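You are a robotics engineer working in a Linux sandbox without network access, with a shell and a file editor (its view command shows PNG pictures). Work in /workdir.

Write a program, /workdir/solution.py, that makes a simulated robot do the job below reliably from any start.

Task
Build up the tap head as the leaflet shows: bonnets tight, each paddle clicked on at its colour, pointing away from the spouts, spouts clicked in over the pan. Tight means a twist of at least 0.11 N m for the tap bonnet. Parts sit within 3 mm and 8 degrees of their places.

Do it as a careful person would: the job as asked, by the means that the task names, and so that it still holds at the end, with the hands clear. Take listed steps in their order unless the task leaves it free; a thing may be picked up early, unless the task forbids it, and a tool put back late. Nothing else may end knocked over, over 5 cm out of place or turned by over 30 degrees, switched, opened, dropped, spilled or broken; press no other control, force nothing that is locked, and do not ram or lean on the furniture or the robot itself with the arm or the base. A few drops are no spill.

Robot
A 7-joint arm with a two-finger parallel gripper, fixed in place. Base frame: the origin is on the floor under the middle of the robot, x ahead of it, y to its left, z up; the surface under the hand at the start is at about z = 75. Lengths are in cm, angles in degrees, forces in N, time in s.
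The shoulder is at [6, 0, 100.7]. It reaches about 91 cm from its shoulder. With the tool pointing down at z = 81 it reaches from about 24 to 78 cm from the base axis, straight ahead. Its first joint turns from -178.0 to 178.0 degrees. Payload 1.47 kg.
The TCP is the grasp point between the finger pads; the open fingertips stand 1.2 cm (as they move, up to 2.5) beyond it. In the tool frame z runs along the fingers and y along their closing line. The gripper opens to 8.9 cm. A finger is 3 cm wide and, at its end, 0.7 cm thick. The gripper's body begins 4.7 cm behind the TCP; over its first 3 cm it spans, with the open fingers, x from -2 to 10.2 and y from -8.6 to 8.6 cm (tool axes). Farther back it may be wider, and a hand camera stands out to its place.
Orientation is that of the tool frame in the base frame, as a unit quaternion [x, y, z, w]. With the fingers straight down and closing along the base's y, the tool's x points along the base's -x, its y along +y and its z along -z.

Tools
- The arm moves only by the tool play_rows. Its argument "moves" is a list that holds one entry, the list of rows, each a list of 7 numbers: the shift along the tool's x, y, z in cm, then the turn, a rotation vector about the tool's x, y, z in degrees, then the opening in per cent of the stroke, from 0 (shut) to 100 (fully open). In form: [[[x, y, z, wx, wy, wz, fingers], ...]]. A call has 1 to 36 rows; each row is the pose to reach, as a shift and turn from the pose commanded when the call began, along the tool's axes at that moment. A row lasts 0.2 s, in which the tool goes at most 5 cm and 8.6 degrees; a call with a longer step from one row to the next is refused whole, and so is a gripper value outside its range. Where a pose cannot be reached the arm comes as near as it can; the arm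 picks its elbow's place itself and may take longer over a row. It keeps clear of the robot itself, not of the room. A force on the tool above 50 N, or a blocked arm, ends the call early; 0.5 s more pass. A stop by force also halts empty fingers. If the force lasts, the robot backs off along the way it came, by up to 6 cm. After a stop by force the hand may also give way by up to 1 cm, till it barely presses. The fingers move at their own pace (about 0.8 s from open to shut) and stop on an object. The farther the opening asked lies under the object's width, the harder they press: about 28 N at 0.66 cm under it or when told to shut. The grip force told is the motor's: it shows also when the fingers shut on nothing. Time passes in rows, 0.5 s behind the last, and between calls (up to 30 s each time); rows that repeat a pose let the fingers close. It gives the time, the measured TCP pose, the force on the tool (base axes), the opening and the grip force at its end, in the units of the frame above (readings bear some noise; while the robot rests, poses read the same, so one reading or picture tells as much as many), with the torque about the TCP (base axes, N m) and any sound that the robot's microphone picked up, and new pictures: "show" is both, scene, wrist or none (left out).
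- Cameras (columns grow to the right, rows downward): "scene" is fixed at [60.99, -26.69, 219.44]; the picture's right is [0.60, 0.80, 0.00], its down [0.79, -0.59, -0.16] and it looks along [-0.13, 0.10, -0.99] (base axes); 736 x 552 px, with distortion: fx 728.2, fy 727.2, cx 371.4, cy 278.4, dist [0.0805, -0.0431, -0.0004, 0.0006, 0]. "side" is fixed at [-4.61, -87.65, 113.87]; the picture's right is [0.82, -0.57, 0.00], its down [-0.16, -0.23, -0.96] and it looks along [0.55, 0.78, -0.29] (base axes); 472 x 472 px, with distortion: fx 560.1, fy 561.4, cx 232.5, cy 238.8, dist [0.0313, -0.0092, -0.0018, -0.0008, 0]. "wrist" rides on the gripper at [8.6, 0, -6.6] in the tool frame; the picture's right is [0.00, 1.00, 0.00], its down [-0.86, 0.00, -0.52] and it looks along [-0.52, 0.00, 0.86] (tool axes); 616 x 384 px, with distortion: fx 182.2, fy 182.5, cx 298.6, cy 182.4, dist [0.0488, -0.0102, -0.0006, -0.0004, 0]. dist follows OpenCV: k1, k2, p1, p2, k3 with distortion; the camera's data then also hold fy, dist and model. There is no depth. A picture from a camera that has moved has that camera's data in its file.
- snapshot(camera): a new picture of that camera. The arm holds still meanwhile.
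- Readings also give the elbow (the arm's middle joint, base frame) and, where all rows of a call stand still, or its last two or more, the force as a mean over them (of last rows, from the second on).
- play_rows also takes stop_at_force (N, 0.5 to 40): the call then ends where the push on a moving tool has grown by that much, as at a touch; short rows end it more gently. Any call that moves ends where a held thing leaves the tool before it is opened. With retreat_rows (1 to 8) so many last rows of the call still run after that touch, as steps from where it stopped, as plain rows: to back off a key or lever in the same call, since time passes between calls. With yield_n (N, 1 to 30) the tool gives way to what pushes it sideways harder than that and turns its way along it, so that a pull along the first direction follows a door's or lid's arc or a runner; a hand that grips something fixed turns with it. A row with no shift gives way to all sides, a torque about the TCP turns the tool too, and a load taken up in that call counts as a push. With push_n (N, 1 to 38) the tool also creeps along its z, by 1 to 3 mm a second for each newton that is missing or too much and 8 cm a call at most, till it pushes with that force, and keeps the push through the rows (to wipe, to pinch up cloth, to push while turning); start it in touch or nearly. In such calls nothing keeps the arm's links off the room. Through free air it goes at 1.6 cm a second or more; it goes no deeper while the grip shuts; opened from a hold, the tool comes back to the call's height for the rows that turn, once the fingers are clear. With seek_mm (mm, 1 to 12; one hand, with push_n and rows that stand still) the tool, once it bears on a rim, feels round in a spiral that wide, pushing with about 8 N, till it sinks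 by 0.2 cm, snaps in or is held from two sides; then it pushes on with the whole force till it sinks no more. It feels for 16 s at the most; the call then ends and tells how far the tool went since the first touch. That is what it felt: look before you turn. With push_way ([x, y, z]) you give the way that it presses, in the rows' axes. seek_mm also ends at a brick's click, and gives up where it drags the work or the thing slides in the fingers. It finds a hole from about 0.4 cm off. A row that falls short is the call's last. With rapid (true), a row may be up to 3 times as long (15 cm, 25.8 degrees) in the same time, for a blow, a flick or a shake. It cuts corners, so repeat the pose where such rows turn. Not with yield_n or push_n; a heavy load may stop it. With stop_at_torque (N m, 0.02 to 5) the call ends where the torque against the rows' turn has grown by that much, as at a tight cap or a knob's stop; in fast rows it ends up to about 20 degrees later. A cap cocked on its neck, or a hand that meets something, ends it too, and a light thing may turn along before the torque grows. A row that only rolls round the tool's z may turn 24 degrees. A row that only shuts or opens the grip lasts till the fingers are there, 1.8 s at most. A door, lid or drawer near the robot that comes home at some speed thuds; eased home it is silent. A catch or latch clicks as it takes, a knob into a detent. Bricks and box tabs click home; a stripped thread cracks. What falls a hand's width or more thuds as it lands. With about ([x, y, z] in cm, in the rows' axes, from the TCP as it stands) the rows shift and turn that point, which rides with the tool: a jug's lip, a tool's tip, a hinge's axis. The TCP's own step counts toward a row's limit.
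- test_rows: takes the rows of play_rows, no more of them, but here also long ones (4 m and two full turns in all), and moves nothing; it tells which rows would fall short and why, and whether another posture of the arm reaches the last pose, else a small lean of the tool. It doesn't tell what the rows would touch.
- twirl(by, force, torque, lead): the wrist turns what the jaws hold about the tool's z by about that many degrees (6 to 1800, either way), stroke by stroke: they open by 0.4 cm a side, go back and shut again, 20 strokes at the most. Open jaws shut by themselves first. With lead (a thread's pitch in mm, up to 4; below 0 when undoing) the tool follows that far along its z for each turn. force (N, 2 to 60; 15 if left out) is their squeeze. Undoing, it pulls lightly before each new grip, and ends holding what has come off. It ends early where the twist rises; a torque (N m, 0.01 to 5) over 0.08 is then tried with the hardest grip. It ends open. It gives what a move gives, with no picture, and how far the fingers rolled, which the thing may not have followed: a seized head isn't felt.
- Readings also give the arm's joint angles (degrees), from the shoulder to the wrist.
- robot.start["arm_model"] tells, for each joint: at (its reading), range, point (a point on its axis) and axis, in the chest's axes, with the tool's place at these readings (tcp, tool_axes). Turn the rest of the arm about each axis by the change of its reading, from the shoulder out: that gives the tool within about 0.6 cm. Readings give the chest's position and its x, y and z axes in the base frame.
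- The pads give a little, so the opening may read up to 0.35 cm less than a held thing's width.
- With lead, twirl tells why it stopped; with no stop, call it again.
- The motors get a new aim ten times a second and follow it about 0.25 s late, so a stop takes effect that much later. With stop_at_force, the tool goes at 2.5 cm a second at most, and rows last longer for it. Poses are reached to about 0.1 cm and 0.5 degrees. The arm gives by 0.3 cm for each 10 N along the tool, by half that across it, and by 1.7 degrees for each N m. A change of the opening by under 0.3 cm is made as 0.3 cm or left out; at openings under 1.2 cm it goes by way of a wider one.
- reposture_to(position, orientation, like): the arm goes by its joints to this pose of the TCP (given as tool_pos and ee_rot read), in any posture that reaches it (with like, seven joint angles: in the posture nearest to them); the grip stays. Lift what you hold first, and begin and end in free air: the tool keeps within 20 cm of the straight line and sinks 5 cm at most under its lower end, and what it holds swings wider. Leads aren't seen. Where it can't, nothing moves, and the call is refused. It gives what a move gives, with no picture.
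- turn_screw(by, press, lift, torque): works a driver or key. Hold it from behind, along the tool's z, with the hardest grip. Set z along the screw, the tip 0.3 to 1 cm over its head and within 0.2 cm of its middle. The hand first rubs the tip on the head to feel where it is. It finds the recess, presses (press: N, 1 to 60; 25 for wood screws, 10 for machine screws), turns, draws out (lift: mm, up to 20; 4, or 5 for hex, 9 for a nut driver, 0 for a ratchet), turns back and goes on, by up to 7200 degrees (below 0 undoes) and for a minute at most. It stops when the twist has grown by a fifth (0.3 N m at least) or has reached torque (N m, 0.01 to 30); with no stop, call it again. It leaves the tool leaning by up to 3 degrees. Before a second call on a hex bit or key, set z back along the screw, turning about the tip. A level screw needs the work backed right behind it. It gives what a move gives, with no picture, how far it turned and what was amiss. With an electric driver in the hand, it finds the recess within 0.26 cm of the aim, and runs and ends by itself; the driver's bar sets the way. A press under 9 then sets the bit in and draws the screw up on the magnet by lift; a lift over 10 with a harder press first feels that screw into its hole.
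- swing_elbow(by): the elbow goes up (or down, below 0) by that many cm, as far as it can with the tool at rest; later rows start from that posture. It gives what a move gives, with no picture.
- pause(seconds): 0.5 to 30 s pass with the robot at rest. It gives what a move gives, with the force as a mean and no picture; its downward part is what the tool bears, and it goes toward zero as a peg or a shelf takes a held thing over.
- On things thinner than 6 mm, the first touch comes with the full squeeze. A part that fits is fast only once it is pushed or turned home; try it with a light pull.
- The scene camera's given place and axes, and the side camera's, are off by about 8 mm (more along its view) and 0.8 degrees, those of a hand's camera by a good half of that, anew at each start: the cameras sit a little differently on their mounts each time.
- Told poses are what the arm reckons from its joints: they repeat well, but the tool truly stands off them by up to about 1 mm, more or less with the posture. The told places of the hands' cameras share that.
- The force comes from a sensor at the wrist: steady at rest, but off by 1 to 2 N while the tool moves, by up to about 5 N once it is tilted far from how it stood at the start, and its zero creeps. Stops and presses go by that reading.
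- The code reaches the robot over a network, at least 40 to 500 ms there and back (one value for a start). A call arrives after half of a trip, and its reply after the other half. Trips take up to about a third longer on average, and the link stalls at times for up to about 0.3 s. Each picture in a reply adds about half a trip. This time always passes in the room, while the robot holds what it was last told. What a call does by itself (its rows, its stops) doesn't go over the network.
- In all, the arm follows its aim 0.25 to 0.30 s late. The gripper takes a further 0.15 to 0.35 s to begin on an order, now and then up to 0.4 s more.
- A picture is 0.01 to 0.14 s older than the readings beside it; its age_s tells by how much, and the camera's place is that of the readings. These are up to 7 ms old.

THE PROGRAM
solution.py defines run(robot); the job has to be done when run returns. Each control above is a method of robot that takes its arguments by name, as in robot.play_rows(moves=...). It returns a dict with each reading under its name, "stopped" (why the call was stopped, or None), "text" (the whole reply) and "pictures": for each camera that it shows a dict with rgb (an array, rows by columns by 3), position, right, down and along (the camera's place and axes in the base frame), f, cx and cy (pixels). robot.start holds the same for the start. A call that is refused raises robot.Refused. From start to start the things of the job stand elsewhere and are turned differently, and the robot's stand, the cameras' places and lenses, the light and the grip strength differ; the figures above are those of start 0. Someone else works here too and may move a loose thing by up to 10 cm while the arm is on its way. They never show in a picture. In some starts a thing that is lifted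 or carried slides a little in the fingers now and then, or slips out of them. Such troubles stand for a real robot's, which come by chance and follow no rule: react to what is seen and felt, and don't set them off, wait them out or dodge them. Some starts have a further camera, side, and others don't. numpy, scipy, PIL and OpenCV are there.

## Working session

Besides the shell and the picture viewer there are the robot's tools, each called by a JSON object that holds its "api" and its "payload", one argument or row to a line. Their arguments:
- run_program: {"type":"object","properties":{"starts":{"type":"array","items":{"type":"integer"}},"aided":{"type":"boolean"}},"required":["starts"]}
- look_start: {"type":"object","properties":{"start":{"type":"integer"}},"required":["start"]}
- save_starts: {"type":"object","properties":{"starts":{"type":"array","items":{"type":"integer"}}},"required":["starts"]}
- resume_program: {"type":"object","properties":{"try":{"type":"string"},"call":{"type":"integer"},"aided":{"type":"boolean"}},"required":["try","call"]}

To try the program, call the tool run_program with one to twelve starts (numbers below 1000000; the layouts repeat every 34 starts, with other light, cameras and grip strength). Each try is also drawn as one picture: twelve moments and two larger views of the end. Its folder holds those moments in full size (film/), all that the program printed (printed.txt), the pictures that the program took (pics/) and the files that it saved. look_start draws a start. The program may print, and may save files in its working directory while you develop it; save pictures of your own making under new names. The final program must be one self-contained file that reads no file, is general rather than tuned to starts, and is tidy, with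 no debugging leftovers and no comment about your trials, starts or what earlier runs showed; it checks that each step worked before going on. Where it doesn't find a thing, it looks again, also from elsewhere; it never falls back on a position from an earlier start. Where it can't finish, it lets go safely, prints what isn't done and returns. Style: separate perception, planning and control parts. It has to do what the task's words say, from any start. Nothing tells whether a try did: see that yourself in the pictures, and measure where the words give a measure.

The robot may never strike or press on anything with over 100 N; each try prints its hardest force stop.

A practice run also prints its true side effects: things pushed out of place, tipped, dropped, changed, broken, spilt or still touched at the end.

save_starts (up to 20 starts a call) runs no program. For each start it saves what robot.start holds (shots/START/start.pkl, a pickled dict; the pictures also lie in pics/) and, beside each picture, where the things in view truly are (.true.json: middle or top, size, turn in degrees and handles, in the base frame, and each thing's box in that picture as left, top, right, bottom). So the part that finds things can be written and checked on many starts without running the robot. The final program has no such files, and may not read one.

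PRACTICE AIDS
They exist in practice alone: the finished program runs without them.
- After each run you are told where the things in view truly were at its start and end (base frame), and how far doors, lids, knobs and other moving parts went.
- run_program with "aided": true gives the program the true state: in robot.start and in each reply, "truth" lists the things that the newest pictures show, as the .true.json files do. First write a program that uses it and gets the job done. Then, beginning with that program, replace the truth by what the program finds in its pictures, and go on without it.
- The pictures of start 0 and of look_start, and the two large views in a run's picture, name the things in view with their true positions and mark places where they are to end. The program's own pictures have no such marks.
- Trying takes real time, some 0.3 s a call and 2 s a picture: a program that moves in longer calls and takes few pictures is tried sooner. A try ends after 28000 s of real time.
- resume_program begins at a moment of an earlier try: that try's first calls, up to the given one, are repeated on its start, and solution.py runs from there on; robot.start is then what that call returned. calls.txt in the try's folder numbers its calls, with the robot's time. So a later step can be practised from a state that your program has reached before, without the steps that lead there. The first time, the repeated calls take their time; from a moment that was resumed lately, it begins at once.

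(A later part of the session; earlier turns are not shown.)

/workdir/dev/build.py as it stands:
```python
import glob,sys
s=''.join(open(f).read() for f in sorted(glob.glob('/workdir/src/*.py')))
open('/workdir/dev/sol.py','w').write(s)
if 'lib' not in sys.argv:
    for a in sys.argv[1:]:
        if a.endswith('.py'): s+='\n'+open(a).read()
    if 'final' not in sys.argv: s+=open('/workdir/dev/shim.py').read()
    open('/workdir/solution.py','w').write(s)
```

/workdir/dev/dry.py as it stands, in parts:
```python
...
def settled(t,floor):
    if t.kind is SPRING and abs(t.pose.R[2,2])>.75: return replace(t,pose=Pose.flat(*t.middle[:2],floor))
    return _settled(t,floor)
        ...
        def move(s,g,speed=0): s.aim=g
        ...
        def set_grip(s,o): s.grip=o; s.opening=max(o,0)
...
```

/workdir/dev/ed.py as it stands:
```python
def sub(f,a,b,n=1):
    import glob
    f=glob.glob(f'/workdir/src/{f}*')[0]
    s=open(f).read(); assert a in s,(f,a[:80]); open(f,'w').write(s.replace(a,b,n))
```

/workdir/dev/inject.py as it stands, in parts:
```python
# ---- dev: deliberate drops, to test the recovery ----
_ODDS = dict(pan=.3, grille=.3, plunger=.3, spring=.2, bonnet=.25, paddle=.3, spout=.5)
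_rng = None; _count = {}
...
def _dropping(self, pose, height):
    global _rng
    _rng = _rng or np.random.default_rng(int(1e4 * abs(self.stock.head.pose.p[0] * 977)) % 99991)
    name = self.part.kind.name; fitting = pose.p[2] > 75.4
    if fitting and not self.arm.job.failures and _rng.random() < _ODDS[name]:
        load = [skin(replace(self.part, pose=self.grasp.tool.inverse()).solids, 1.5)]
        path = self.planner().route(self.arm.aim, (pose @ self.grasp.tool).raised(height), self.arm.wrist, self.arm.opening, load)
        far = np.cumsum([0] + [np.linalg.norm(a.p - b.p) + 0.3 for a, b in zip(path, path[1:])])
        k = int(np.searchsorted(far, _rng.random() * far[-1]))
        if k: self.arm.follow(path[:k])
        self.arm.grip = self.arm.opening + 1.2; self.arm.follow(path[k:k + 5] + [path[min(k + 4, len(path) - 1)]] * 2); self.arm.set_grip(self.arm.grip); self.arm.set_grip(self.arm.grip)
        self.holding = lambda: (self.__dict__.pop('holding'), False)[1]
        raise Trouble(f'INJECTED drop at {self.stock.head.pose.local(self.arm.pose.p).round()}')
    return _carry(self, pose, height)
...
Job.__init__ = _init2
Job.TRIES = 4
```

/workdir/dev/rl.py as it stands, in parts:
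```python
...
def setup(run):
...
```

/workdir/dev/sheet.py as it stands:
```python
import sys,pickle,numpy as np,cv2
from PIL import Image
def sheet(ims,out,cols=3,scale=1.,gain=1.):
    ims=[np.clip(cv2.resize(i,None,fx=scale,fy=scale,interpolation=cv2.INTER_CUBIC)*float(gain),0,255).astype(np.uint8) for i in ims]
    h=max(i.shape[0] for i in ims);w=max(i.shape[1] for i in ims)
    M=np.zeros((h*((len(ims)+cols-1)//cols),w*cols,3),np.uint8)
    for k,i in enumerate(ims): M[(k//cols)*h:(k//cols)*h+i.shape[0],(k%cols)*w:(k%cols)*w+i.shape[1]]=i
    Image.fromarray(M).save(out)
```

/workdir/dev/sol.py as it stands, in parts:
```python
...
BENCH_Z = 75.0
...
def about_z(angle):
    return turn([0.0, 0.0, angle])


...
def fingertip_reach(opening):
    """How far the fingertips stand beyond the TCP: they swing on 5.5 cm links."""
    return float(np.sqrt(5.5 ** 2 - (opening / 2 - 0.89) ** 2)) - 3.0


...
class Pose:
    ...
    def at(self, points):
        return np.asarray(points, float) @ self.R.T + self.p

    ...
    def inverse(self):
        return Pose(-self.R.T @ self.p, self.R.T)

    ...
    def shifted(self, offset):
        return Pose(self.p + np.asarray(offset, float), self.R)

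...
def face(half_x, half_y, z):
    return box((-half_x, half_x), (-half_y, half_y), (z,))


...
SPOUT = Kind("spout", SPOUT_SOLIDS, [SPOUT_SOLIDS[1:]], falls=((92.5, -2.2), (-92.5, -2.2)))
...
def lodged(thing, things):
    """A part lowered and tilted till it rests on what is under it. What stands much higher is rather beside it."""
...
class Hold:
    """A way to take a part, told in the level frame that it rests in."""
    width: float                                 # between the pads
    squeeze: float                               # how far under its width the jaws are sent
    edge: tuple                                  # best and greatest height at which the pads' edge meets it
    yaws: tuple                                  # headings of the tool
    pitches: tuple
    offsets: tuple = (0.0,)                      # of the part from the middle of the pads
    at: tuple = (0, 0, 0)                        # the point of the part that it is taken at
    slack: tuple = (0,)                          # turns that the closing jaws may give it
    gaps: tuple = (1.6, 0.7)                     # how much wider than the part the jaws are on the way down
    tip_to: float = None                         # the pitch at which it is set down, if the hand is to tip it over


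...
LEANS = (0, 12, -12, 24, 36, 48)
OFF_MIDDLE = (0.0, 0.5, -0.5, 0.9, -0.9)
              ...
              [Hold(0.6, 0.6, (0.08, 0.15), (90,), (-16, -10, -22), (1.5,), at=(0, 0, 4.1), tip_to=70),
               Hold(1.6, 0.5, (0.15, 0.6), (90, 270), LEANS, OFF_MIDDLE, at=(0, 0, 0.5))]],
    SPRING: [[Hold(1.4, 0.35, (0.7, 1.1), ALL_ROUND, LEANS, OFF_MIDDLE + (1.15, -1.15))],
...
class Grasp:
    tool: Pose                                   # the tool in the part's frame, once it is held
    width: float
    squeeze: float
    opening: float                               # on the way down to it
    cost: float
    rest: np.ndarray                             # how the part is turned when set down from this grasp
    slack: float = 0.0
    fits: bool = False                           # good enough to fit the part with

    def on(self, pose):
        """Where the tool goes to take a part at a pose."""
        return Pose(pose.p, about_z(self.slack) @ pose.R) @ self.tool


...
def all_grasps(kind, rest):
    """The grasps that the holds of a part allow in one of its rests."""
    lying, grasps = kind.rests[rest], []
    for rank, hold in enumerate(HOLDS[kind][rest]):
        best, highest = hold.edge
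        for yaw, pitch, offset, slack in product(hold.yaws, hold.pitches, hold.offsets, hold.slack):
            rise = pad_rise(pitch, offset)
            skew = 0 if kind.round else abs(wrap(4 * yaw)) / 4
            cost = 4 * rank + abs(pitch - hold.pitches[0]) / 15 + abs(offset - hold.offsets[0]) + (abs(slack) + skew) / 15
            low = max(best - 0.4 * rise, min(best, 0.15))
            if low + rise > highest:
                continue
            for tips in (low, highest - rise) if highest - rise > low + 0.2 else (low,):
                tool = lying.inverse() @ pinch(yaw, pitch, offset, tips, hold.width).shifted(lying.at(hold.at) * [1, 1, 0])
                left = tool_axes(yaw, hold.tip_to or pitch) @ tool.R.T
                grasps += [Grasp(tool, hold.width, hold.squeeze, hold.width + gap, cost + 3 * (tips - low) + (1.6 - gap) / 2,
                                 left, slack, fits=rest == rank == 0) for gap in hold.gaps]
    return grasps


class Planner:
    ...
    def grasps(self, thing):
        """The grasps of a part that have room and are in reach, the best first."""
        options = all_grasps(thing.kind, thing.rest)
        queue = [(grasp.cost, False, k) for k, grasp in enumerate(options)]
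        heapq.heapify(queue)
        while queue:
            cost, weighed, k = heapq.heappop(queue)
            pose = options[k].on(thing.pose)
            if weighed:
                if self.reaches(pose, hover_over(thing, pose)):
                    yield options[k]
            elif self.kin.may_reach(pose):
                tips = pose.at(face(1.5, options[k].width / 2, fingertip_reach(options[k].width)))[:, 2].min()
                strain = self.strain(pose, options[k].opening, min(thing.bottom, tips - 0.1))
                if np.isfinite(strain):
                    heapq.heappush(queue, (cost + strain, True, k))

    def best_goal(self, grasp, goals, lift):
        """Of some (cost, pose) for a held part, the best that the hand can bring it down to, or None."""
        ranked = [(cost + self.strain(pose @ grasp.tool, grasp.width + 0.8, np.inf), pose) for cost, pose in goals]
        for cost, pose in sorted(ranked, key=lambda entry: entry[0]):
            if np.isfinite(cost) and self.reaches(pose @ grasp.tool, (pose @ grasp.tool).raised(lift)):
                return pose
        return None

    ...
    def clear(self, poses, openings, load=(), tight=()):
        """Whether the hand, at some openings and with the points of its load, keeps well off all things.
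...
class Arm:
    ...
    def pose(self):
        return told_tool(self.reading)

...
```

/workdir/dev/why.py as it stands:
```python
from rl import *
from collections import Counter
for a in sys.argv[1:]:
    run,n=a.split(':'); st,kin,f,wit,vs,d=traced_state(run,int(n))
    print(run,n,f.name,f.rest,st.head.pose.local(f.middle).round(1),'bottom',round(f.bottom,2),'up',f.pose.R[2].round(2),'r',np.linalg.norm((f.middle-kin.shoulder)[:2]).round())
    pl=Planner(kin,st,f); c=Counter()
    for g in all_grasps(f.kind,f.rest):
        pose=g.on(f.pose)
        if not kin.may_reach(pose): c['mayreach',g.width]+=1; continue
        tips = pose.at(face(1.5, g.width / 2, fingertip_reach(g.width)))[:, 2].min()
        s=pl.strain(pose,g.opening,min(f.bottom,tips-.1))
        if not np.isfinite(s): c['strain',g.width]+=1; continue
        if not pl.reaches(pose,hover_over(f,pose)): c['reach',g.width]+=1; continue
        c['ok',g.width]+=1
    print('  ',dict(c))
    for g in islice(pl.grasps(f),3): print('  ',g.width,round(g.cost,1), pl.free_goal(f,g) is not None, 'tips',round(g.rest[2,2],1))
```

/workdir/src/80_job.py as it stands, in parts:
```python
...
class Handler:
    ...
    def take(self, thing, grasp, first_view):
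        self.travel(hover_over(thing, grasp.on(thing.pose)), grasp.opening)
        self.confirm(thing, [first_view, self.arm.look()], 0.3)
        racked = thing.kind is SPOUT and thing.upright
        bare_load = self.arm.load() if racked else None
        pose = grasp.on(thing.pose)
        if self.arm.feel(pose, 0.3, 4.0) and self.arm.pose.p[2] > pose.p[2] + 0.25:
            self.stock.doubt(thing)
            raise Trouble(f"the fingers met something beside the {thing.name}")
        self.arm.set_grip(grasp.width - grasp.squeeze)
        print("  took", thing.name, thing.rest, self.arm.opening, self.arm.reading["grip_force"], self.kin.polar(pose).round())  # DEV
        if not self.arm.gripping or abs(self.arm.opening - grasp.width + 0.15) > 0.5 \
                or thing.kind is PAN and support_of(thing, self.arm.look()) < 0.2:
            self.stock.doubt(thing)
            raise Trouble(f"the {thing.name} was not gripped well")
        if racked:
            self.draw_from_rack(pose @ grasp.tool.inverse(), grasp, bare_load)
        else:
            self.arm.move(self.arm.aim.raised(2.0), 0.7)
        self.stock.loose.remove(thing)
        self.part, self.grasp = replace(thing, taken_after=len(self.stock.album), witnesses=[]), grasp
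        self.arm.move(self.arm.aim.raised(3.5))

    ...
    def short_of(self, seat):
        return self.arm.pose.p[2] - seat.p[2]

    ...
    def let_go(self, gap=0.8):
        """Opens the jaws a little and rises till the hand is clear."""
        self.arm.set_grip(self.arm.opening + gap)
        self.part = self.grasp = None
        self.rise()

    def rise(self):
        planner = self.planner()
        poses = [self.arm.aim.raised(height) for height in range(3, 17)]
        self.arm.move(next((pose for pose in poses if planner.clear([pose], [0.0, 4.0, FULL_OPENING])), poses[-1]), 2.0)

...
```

```bash
cd /workdir && awk -F'[][]' '$2>=736 && $2<=812' runs/026_start172/out.txt | cut -c1-140; echo; awk -F'[][]' '$2>=583' runs/026_start174/out.txt | cut -c1-140
```

```text
[736] While fitting the spout of the yellow valve: INJECTED drop at [-5. -5. 13.]
[747]   traced spout [48.  6. 85.] -> (array([45.1,  5.6, 78.9]), 101, 0.45) true ([44.3, 5.3, 78.2], 93)
[769]   fitted spout 0.17 [0. 0. 0.] 30.8
[771]   seen spout 0.48 [-0.04 -0.05] [ 48.39 -14.01  75.13]
[774]   seen spout 0.52 [ 0.01 -0.01] [ 48.4  -14.01  75.13]
[777]   took spout 0 0.99 27.8 [ 45. -20.  82.   3.   1. 280.]
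[781]   load 0.28
[785]   down True 0.8
[786]   seek [-0.06  0.12 -0.32] stopped in row 4: it sank and bears again, or is held from two sides; 
[787]   pressed ['heard: snap'] [ 0.94 -0.    6.93] [1.6, -2.0, 17.0]
[788]   eased [0.94 0.   6.93] [4.3, 0.7, 0.1]
[793]   fitted spout 0.42 [0. 0. 0.] 1.1
[793] clicking the spout of the yellow valve in
[793] fitting the spout of the blue valve
[795]   seen spout 0.43 [ 0.03 -0.09] [49.55  5.65 79.31]
[798]   seen spout 0.37 [ 0.02 -0.05] [49.57  5.6  79.18]
[800]   took spout 2 0.0 21.9 [36. 11. 81. -4. -3. 48.]
[800] While fitting the spout of the blue valve: the spout was not gripped well
[811]   traced spout [45.  6. 79.] -> (array([44.7,  5.9, 77.9]), 106, 0.39) true ([44.2, 5.5, 77.6], 89)

[583] While fitting the spout of the red valve: INJECTED drop at [-5.  8. 13.]
[595]   traced spout [43. 15. 85.] -> None true ([45.9, -18.8, 79.3], 3)
[620]   fitted spout 0.15 [0. 0. 0.] -21.6
[622]   seen spout 0.48 [ 0.06 -0.  ] [ 46.17 -15.82  75.11]
[625]   seen spout 0.47 [0.01 0.  ] [ 46.18 -15.82  75.11]
[628]   took spout 0 1.01 27.3 [ 44. -23.  82.   3.   1. 287.]
[632]   load 0.48
[636]   down True 0.87
[637]   seek [ 0.08  0.08 -0.29] stopped in row 4: it sank and bears again, or is held from two sides; 
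[638]   pressed ['heard: snap'] [ 1.01 -0.02  6.91] [-0.4, -1.0, 18.9]
[639]   eased [ 1.01 -0.02  6.91] [1.3, 0.0, 1.7]
[644]   fitted spout 0.39 [0. 0. 0.] 0.4
[644] clicking the spout of the red valve in
[644] fitting the spout of the yellow valve
[646]   seen spout 0.45 [0.   0.03] [ 52.08 -16.43  75.11]
[649]   seen spout 0.47 [ 0.01 -0.  ] [ 52.09 -16.43  75.11]
[652]   took spout 0 1.01 28.0 [ 49. -21.  82.   3.   1. 285.]
[656]   load 0.37
[661] While fitting the spout of the yellow valve: INJECTED drop at [-0. -9. 22.]
[672]   traced spout [43. 15. 85.] -> (array([32.1, -0.3, 75.9]), 100, 0.47) true ([32.2, -0.7, 75.7], 93)
[680]   traced spout [48. -4. 94.] -> None true ([43.6, 14.5, 81.6], 0)
[703]   fitted spout 0.13 [0. 0. 0.] 24.5
[705]   seen spout 0.4 [-0.06  0.16] [34.78  3.99 76.56]
[708]   seen spout 0.5 [-0.1 -0. ] [34.68  3.99 76.52]
[710]   took spout 1 1.41 27.8 [ 27.  -9.  78.   6.   8. 194.]
[721]   seen spout 0.31 [-0.29  0.23] [ 35.69 -22.69  75.96]
[724]   seen spout 0.31 [-0.    0.03] [ 35.68 -22.65  75.93]
[726]   took spout 1 1.07 28.0 [ 38. -44.  78.  19.   5. 101.]
[732]   down True 1.6
[733]   seek [-0.12  0.09  0.29] stopped in row 4: it sank and bears again, or is held from two sides; 
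[738]   seen spout 0.08 [0.18 0.35] [ 58.12 -16.81  75.11]
[738] While fitting the spout of the yellow valve: the spout is not where it was
[748]   traced spout [48. -4. 94.] -> (array([ 60.9, -10.9,  78.4]), 59, 0.35) true ([63.5, -11.9, 77.3], 96)
[771]   fitted spout 0.13 [0. 0. 0.] 25.8
[773]   seen spout 0.14 [ 0.05 -0.03] [ 62.03 -13.46  74.66]
[773] While fitting the spout of the yellow valve: the spout is not where it was
[783]   traced spout [ 61. -11.  78.] -> (array([ 63. , -12.5,  77.4]), 111, 0.41) true ([63.5, -11.9, 77.3], 96)
[806]   fitted spout 0.14 [0. 0. 0.] 24.8
[808]   seen spout 0.32 [-0.02  0.08] [ 58.57 -10.85  77.78]
[811]   seen spout 0.28 [0.02 0.  ] [ 58.58 -10.85  77.67]
[812] While fitting the spout of the yellow valve: the fingers met something beside the spout
[816] Not done: fitting the spout of the yellow valve; clicking the spout of the yellow valve in; fitting the spout of the blue valve; click
```

```bash
cd /workdir && cat > /tmp/a.py <<'EOF'
from rl import *
log,vs,rig,head=setup('026_start174')
ims=[v.rgb for v in vs if v.i in (724,731,730,738)]
print([(v.i,v.where.split('>')[-3:]) for v in vs if 720<v.i<740])
for i in range(724,739): print(i,log[i][0],log[i][3].split('>')[-4:-2],log[i][2].get('tool_pos'),log[i][2].get('opening'),log[i][2].get('ft_force'))
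f=sorted(glob.glob('runs/026_start174/film/*'))[-1]
ims.append(cv2.resize(cv2.imread(f)[...,::-1],(616,462)).astype(np.float32))
sheet(ims,'v/a.png',2,1.0,1.1)
EOF
dev/py /tmp/a.py
```

```text
[(721, ['look_at', 'look_down', 'look']), (724, ['move_aside', 'take', 'look']), (731, ['_dropping', 'carry', 'look']), (738, ['look_at', 'look_down', 'look'])]
724 snapshot ['fetch', 'move_aside'] None None None
725 play_rows ['<genexpr', ''] [33.16, -26.66, 78.0] 2.6 [0.2, -0.5, 1.1]
726 play_rows ['take', 'set_grip'] [33.18, -26.67, 78.03] 1.07 [0.8, -0.8, 1.8]
727 play_rows ['move', 'follow'] [33.11, -26.69, 79.99] 1.07 [0.6, -0.3, 0.8]
728 play_rows ['move', 'follow'] [33.15, -26.68, 83.49] 1.07 [0.6, -0.3, 0.7]
729 play_rows ['travel', 'follow'] [53.8, -20.0, 85.01] 1.07 [0.4, 0.3, 0.6]
730 play_rows ['travel', 'follow'] [56.23, -18.31, 82.77] 1.07 [0.7, -0.1, 0.6]
731 snapshot ['set_down', '_dropping'] None None None
732 play_rows ['<genexpr', ''] [56.2, -18.31, 81.35] 1.07 [0.3, -0.3, 1.0]
733 play_rows ['insert', 'press'] [56.08, -18.36, 80.04] 1.07 [0.2, -0.1, 1.4]
734 play_rows ['let_go', 'set_grip'] [56.08, -18.36, 80.04] 1.85 [0.8, -0.1, 0.6]
735 play_rows ['move', 'follow'] [56.09, -18.38, 88.04] 1.85 [1.0, -0.2, 0.5]
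736 play_rows ['travel', 'follow'] [64.62, -25.44, 91.83] 1.85 [0.5, -0.7, 0.8]
737 play_rows ['travel', 'set_grip'] [64.62, -25.45, 91.85] 8.88 [0.5, -0.5, 0.9]
738 snapshot ['inspect', 'look_at'] None None None
```

View /workdir/v/a.png

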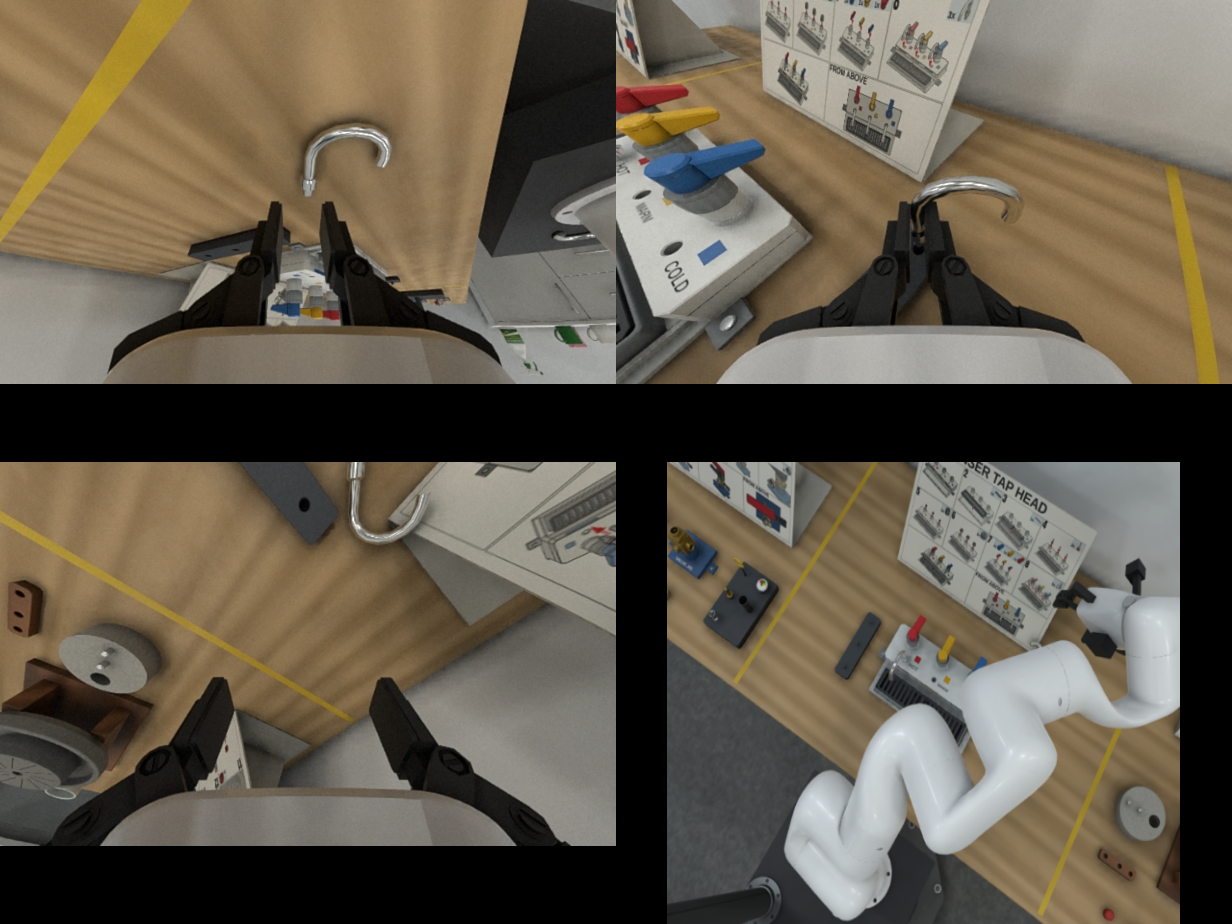

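```bash
cd /workdir && cat > /tmp/e.py <<'EOF'
from ed import sub
sub('55','''    slack: float = 0.0
    fits: bool = False                           # good enough to fit the part with

    def on(self, pose):
        """Where the tool goes to take a part at a pose."""
        return Pose(pose.p, about_z(self.slack) @ pose.R) @ self.tool
''','''    hold: Hold
    slack: float
    fits: bool                                   # good enough to fit the part with

    def on(self, pose):
        """Where the tool goes to take a part at a pose."""
        return Pose(pose.p, about_z(self.slack) @ pose.R) @ self.tool

    def levelled(self, pose, flat):
        """For a part that leans: the tool meets it at the same point, but turned as if it lay flat."""
        tool = pose.inverse() @ (flat @ self.tool).shifted(pose.at(self.hold.at) - flat.at(self.hold.at))
        return replace(self, tool=tool, rest=self.rest @ self.tool.R @ tool.R.T, slack=0.0, fits=False)
''')
sub('55','''    width: float
    squeeze: float
    opening: float                               # on the way down to it
''','''    opening: float                               # on the way down to it
''')
sub('55','''                grasps += [Grasp(tool, hold.width, hold.squeeze, hold.width + gap, cost + 3 * (tips - low) + (1.6 - gap) / 2,
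                                 left, slack, fits=rest == rank == 0) for gap in hold.gaps]
    return grasps
''','''                grasps += [Grasp(tool, hold.width + gap, cost + 3 * (tips - low) + (1.6 - gap) / 2, left, hold, slack,
                                 fits=rest == rank == 0) for gap in hold.gaps]
    return grasps


def grasps_of(thing):
    """All grasps of a part as it lies. One that leans on something is not tipped before it has been laid flat."""
    grasps, flat = all_grasps(thing.kind, thing.rest), thing.settled(BENCH_Z).pose
    if flat.R[2] @ thing.pose.R[2] > np.cos(np.radians(8)):
        return grasps
    plain = [grasp for grasp in grasps if grasp.hold.tip_to is None]
    return [grasp.levelled(thing.pose, flat) for grasp in plain] + [replace(grasp, cost=grasp.cost + 3) for grasp in plain]
''')
sub('55','options = all_grasps(thing.kind, thing.rest)','options = grasps_of(thing)')
sub('55','''                tips = pose.at(face(1.5, options[k].width / 2, fingertip_reach(options[k].width)))[:, 2].min()
''','''                width = options[k].hold.width
                tips = pose.at(face(1.5, width / 2, fingertip_reach(width)))[:, 2].min()
''')
sub('55','grasp.width + 0.8','grasp.hold.width + 0.8')
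sub('55','''               Hold(1.6, 0.5, (0.15, 0.6), (90, 270), LEANS, OFF_MIDDLE, at=(0, 0, 0.5))]],''','''               Hold(1.6, 0.5, (0.15, 0.6), (90, 270), LEANS, OFF_MIDDLE + (1.3, -1.3), at=(0, 0, 0.5)),
               Hold(0.6, 0.6, (0.1, 0.36), (90, 270), LEANS, (0.0, 1.4, -1.4), at=(0, 0, 2.8))]],''')
sub('80','self.arm.set_grip(grasp.width - grasp.squeeze)','self.arm.set_grip(grasp.hold.width - grasp.hold.squeeze)')
sub('80','abs(self.arm.opening - grasp.width + 0.15)','abs(self.arm.opening - grasp.hold.width + 0.15)')
sub('80','''        self.arm.set_grip(self.arm.opening + gap)
        self.part = self.grasp = None
        self.rise()
''','''        hooked = self.part and self.part.kind is SPOUT and abs(self.grasp.tool.R[0, 1]) > 0.5
        self.arm.set_grip(self.arm.opening + gap)
        self.part = self.grasp = None
        if hooked:
            self.arm.move(self.arm.aim @ Pose.flat(0, 0, -3.0), 1.0)
        self.rise()
''')
sub('80','''"""Opens the jaws a little and rises till the hand is clear."""''','''"""Opens the jaws a little and rises till the hand is clear; a finger in a spout's arch is drawn out first."""''')
s=open('dev/why.py').read().replace('all_grasps(f.kind,f.rest)','grasps_of(f)').replace('g.width','g.hold.width'); open('dev/why.py','w').write(s)
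s=open('dev/inject.py').read()
s=s.replace("dict(pan=.3, grille=.3, plunger=.3, spring=.2, bonnet=.25, paddle=.3, spout=.5)","dict(pan=.5, grille=.1, plunger=.15, spring=.05, bonnet=.05, paddle=.4, spout=.5)")
s=s.replace("k = int(np.searchsorted(far, _rng.random() * far[-1]))","k = int(np.searchsorted(far, max(0, 1.4 * _rng.random() - .4) * far[-1]))").replace("Job.TRIES = 4","Job.TRIES = 5")
open('dev/inject.py','w').write(s)
EOF
dev/py /tmp/e.py; grep -n "\.width\|\.squeeze" src/* dev/dry.py | grep -v "hold\."; python dev/build.py lib; dev/py dev/why.py  026_start167:119 026_start172:847 026_start174:783 026_start171:71; time dev/py dev/dry.py | tail -12
```

```text
dev/dry.py:38:        arm.set_grip=lambda o:(setattr(arm,'grip',o),setattr(arm,'opening',g.width)); take(t,g,v); del arm.set_grip
026_start167 119 plunger 1 [14.8 12.1  0.8] bottom 74.99 up [ 0.    0.99 -0.14] r 64.0
   {('strain', 0.6): 64, ('strain', 1.6): 152, ('mayreach', 1.6): 12, ('mayreach', 0.6): 2}
026_start172 847 spout 2 [-10.5  -5.2   2.7] bottom 76.27 up [ 0.27 -0.96  0.02] r 39.0
   {('strain', 1.1): 16, ('strain', 1.45): 48}
026_start174 783 spout 2 [ 12.8 -18.1   0.8] bottom 75.0 up [ 0.02 -1.   -0.04] r 58.0
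   {('strain', 1.0): 20, ('mayreach', 1.0): 4, ('strain', 1.1): 8, ('strain', 1.45): 24}
026_start171 71 pan 0 [-15.3   9.3   1.8] bottom 75.0 up [-0.22 -0.02  0.98] r 36.0
   {('ok', 5.6): 34, ('reach', 5.6): 18}
   5.6 0.0 True tips 1.0
   5.6 0.0 True tips 1.0
   5.6 0.5 True tips 1.0
[30, 31] missingmultiprocessing.pool.RemoteTraceback: 
"""
Traceback (most recent call last):
  File "/workdir/dev/dry.py", line 55, in dry
    try: step(); break
         ~~~~^^
  File "/workdir/dev/sol.py", line 2244, in clear_pocket
    self.hands.move_aside(spring, self.hands.inspect(spring))
    ~~~~~~~~~~~~~~~~~~~~~^^^^^^^^^^^^^^^^^^^^^^^^^^^^^^^^^^^^
  File "/workdir/dev/dry.py", line 44, in aside
    job.last=t; return aside_(t,*a)
                       ~~~~~~^^^^^^
  File "/workdir/dev/sol.py", line 2160, in move_aside
    self.take(thing, plan[0], view)
    ~~~~~~~~~^^^^^^^^^^^^^^^^^^^^^^
  File "/workdir/dev/dry.py", line 38, in take2
    arm.set_grip=lambda o:(setattr(arm,'grip',o),setattr(arm,'opening',g.width)); take(t,g,v); del arm.set_grip
                                                                                  ~~~~^^^^^^^
  File "/workdir/dev/sol.py", line 2053, in take
    self.travel(hover_over(thing, grasp.on(thing.pose)), grasp.opening)
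    ~~~~~~~~~~~^^^^^^^^^^^^^^^^^^^^^^^^^^^^^^^^^^^^^^^^^^^^^^^^^^^^^^^^
  File "/workdir/dev/sol.py", line 1995, in travel
    self.arm.set_grip(opening)
    ~~~~~~~~~~~~~~~~~^^^^^^^^^
  File "/workdir/dev/dry.py", line 38, in <lambda>
    arm.set_grip=lambda o:(setattr(arm,'grip',o),setattr(arm,'opening',g.width)); take(t,g,v); del arm.set_grip
                                                                       ^^^^^^^
AttributeError: 'Grasp' object has no attribute 'width'
"""

The above exception was the direct cause of the following exception:

Traceback (most recent call last):
  File "/workdir/dev/dry.py", line 67, in <module>
    for r in p.imap(dry,[f'/tmp/stock_{a}_0.pkl' for a in sys.argv[1:]] or [fs[k] for k in sorted(fs)]):
             ~~~~~~^^^^^^^^^^^^^^^^^^^^^^^^^^^^^^^^^^^^^^^^^^^^^^^^^^^^^^^^^^^^^^^^^^^^^^^^^^^^^^^^^^^^
AttributeError: 'Grasp' object has no attribute 'width'

real	0m3.305s
user	0m5.711s
sys	0m0.337s
```

```bash
cd /workdir && sed -i 's/g\.width/g.hold.width/' dev/dry.py && cat > /tmp/e.py <<'EOF'
from ed import sub
sub('55','''                strain = self.strain(pose, options[k].opening, min(thing.bottom, tips - 0.1))
''','''                floor = tips + 0.3 if thing.witnesses else min(thing.bottom, tips - 0.1)
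                strain = self.strain(pose, options[k].opening, floor)
''')
sub('55','''(0.0, 1.4, -1.4), at=(0, 0, 2.8))]],''','''(0.0, 1.4, -1.4), at=(0, 0, 2.8)),
               Hold(4.65, 0.6, (0.1, 0.35), (0, 180), LEANS, (0.0, 1.2, -1.2), at=(0, 0, 2.3))]],''')
sub('80','self.arm.pose.p[2] > pose.p[2] + 0.25:','self.short_of(pose) > (0.55 if thing.witnesses else 0.25):')
s=open('dev/why.py').read().replace('min(f.bottom,tips-.1)','tips+.3'); open('dev/why.py','w').write(s)
EOF
dev/py /tmp/e.py; python dev/build.py lib; dev/py dev/why.py  026_start167:119 026_start172:847; time dev/py dev/dry.py | tail -12
```

```text
026_start167 119 plunger 1 [14.8 12.1  0.8] bottom 74.99 up [ 0.    0.99 -0.14] r 64.0
   {('strain', 0.6): 64, ('strain', 1.6): 152, ('mayreach', 1.6): 12, ('mayreach', 0.6): 2, ('strain', 4.65): 36, ('ok', 4.65): 6, ('mayreach', 4.65): 2}
   4.65 13.2 True tips -0.1
   4.65 13.6 True tips -0.1
   4.65 14.0 True tips -0.1
026_start172 847 spout 2 [-10.5  -5.2   2.7] bottom 76.27 up [ 0.27 -0.96  0.02] r 39.0
   {('strain', 1.1): 16, ('strain', 1.45): 44, ('ok', 1.45): 4}
   1.45 17.0 True tips 0.0
   1.45 17.4 True tips 0.0
   1.45 19.4 True tips -0.0
[30, 31] missingmultiprocessing.pool.RemoteTraceback: 
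"""
Traceback (most recent call last):
  File "/workdir/dev/dry.py", line 55, in dry
    try: step(); break
         ~~~~^^
  File "/workdir/dev/sol.py", line 2262, in fit
    if self.failures and self.in_place(part):
       ^^^^^^^^^^^^^
AttributeError: 'Job' object has no attribute 'failures'
"""

The above exception was the direct cause of the following exception:

Traceback (most recent call last):
  File "/workdir/dev/dry.py", line 67, in <module>
    for r in p.imap(dry,[f'/tmp/stock_{a}_0.pkl' for a in sys.argv[1:]] or [fs[k] for k in sorted(fs)]):
             ~~~~~~^^^^^^^^^^^^^^^^^^^^^^^^^^^^^^^^^^^^^^^^^^^^^^^^^^^^^^^^^^^^^^^^^^^^^^^^^^^^^^^^^^^^
AttributeError: 'Job' object has no attribute 'failures'

real	0m3.354s
user	0m6.142s
sys	0m0.230s
```

```bash
cd /workdir && sed -i 's/job\.again *= */job.failures=/g; s/\.again/.failures/g' dev/dry.py && grep -n failures dev/dry.py; time dev/py dev/dry.py | tail -12 | cut -c1-400
python dev/build.py dev/inject.py
```

```text
32:    job=Job.__new__(Job); arm=job.arm=A(); h=job.hands=Handler(arm,st); job.head=head; job.stock=st; job.failures=False; job.clicked=[]
[30, 31] missing
022_start141 L5 (stage blue paddle[15, -20])
018_start112 L10 (stage spring[-3, 31]1)
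018_start113 L11 (stage spring[-15, 11]1) | (stage spring[-22, 16]1)
023_start153 L17 (stage yellow paddle[1, -31])
017_start87 L19 (stage spring[-9, 31]1)
017_start92 L24 (stage spring[-15, -8]1) | (stage spring[-20, 4]1) | (stage yellow paddle[-14, -32])
017_start96 L28 (stage spring[-7, 15]1) | (stage spring[-20, 14]1)
real	2m44.301s
user	5m17.084s
sys	0m5.200s
```

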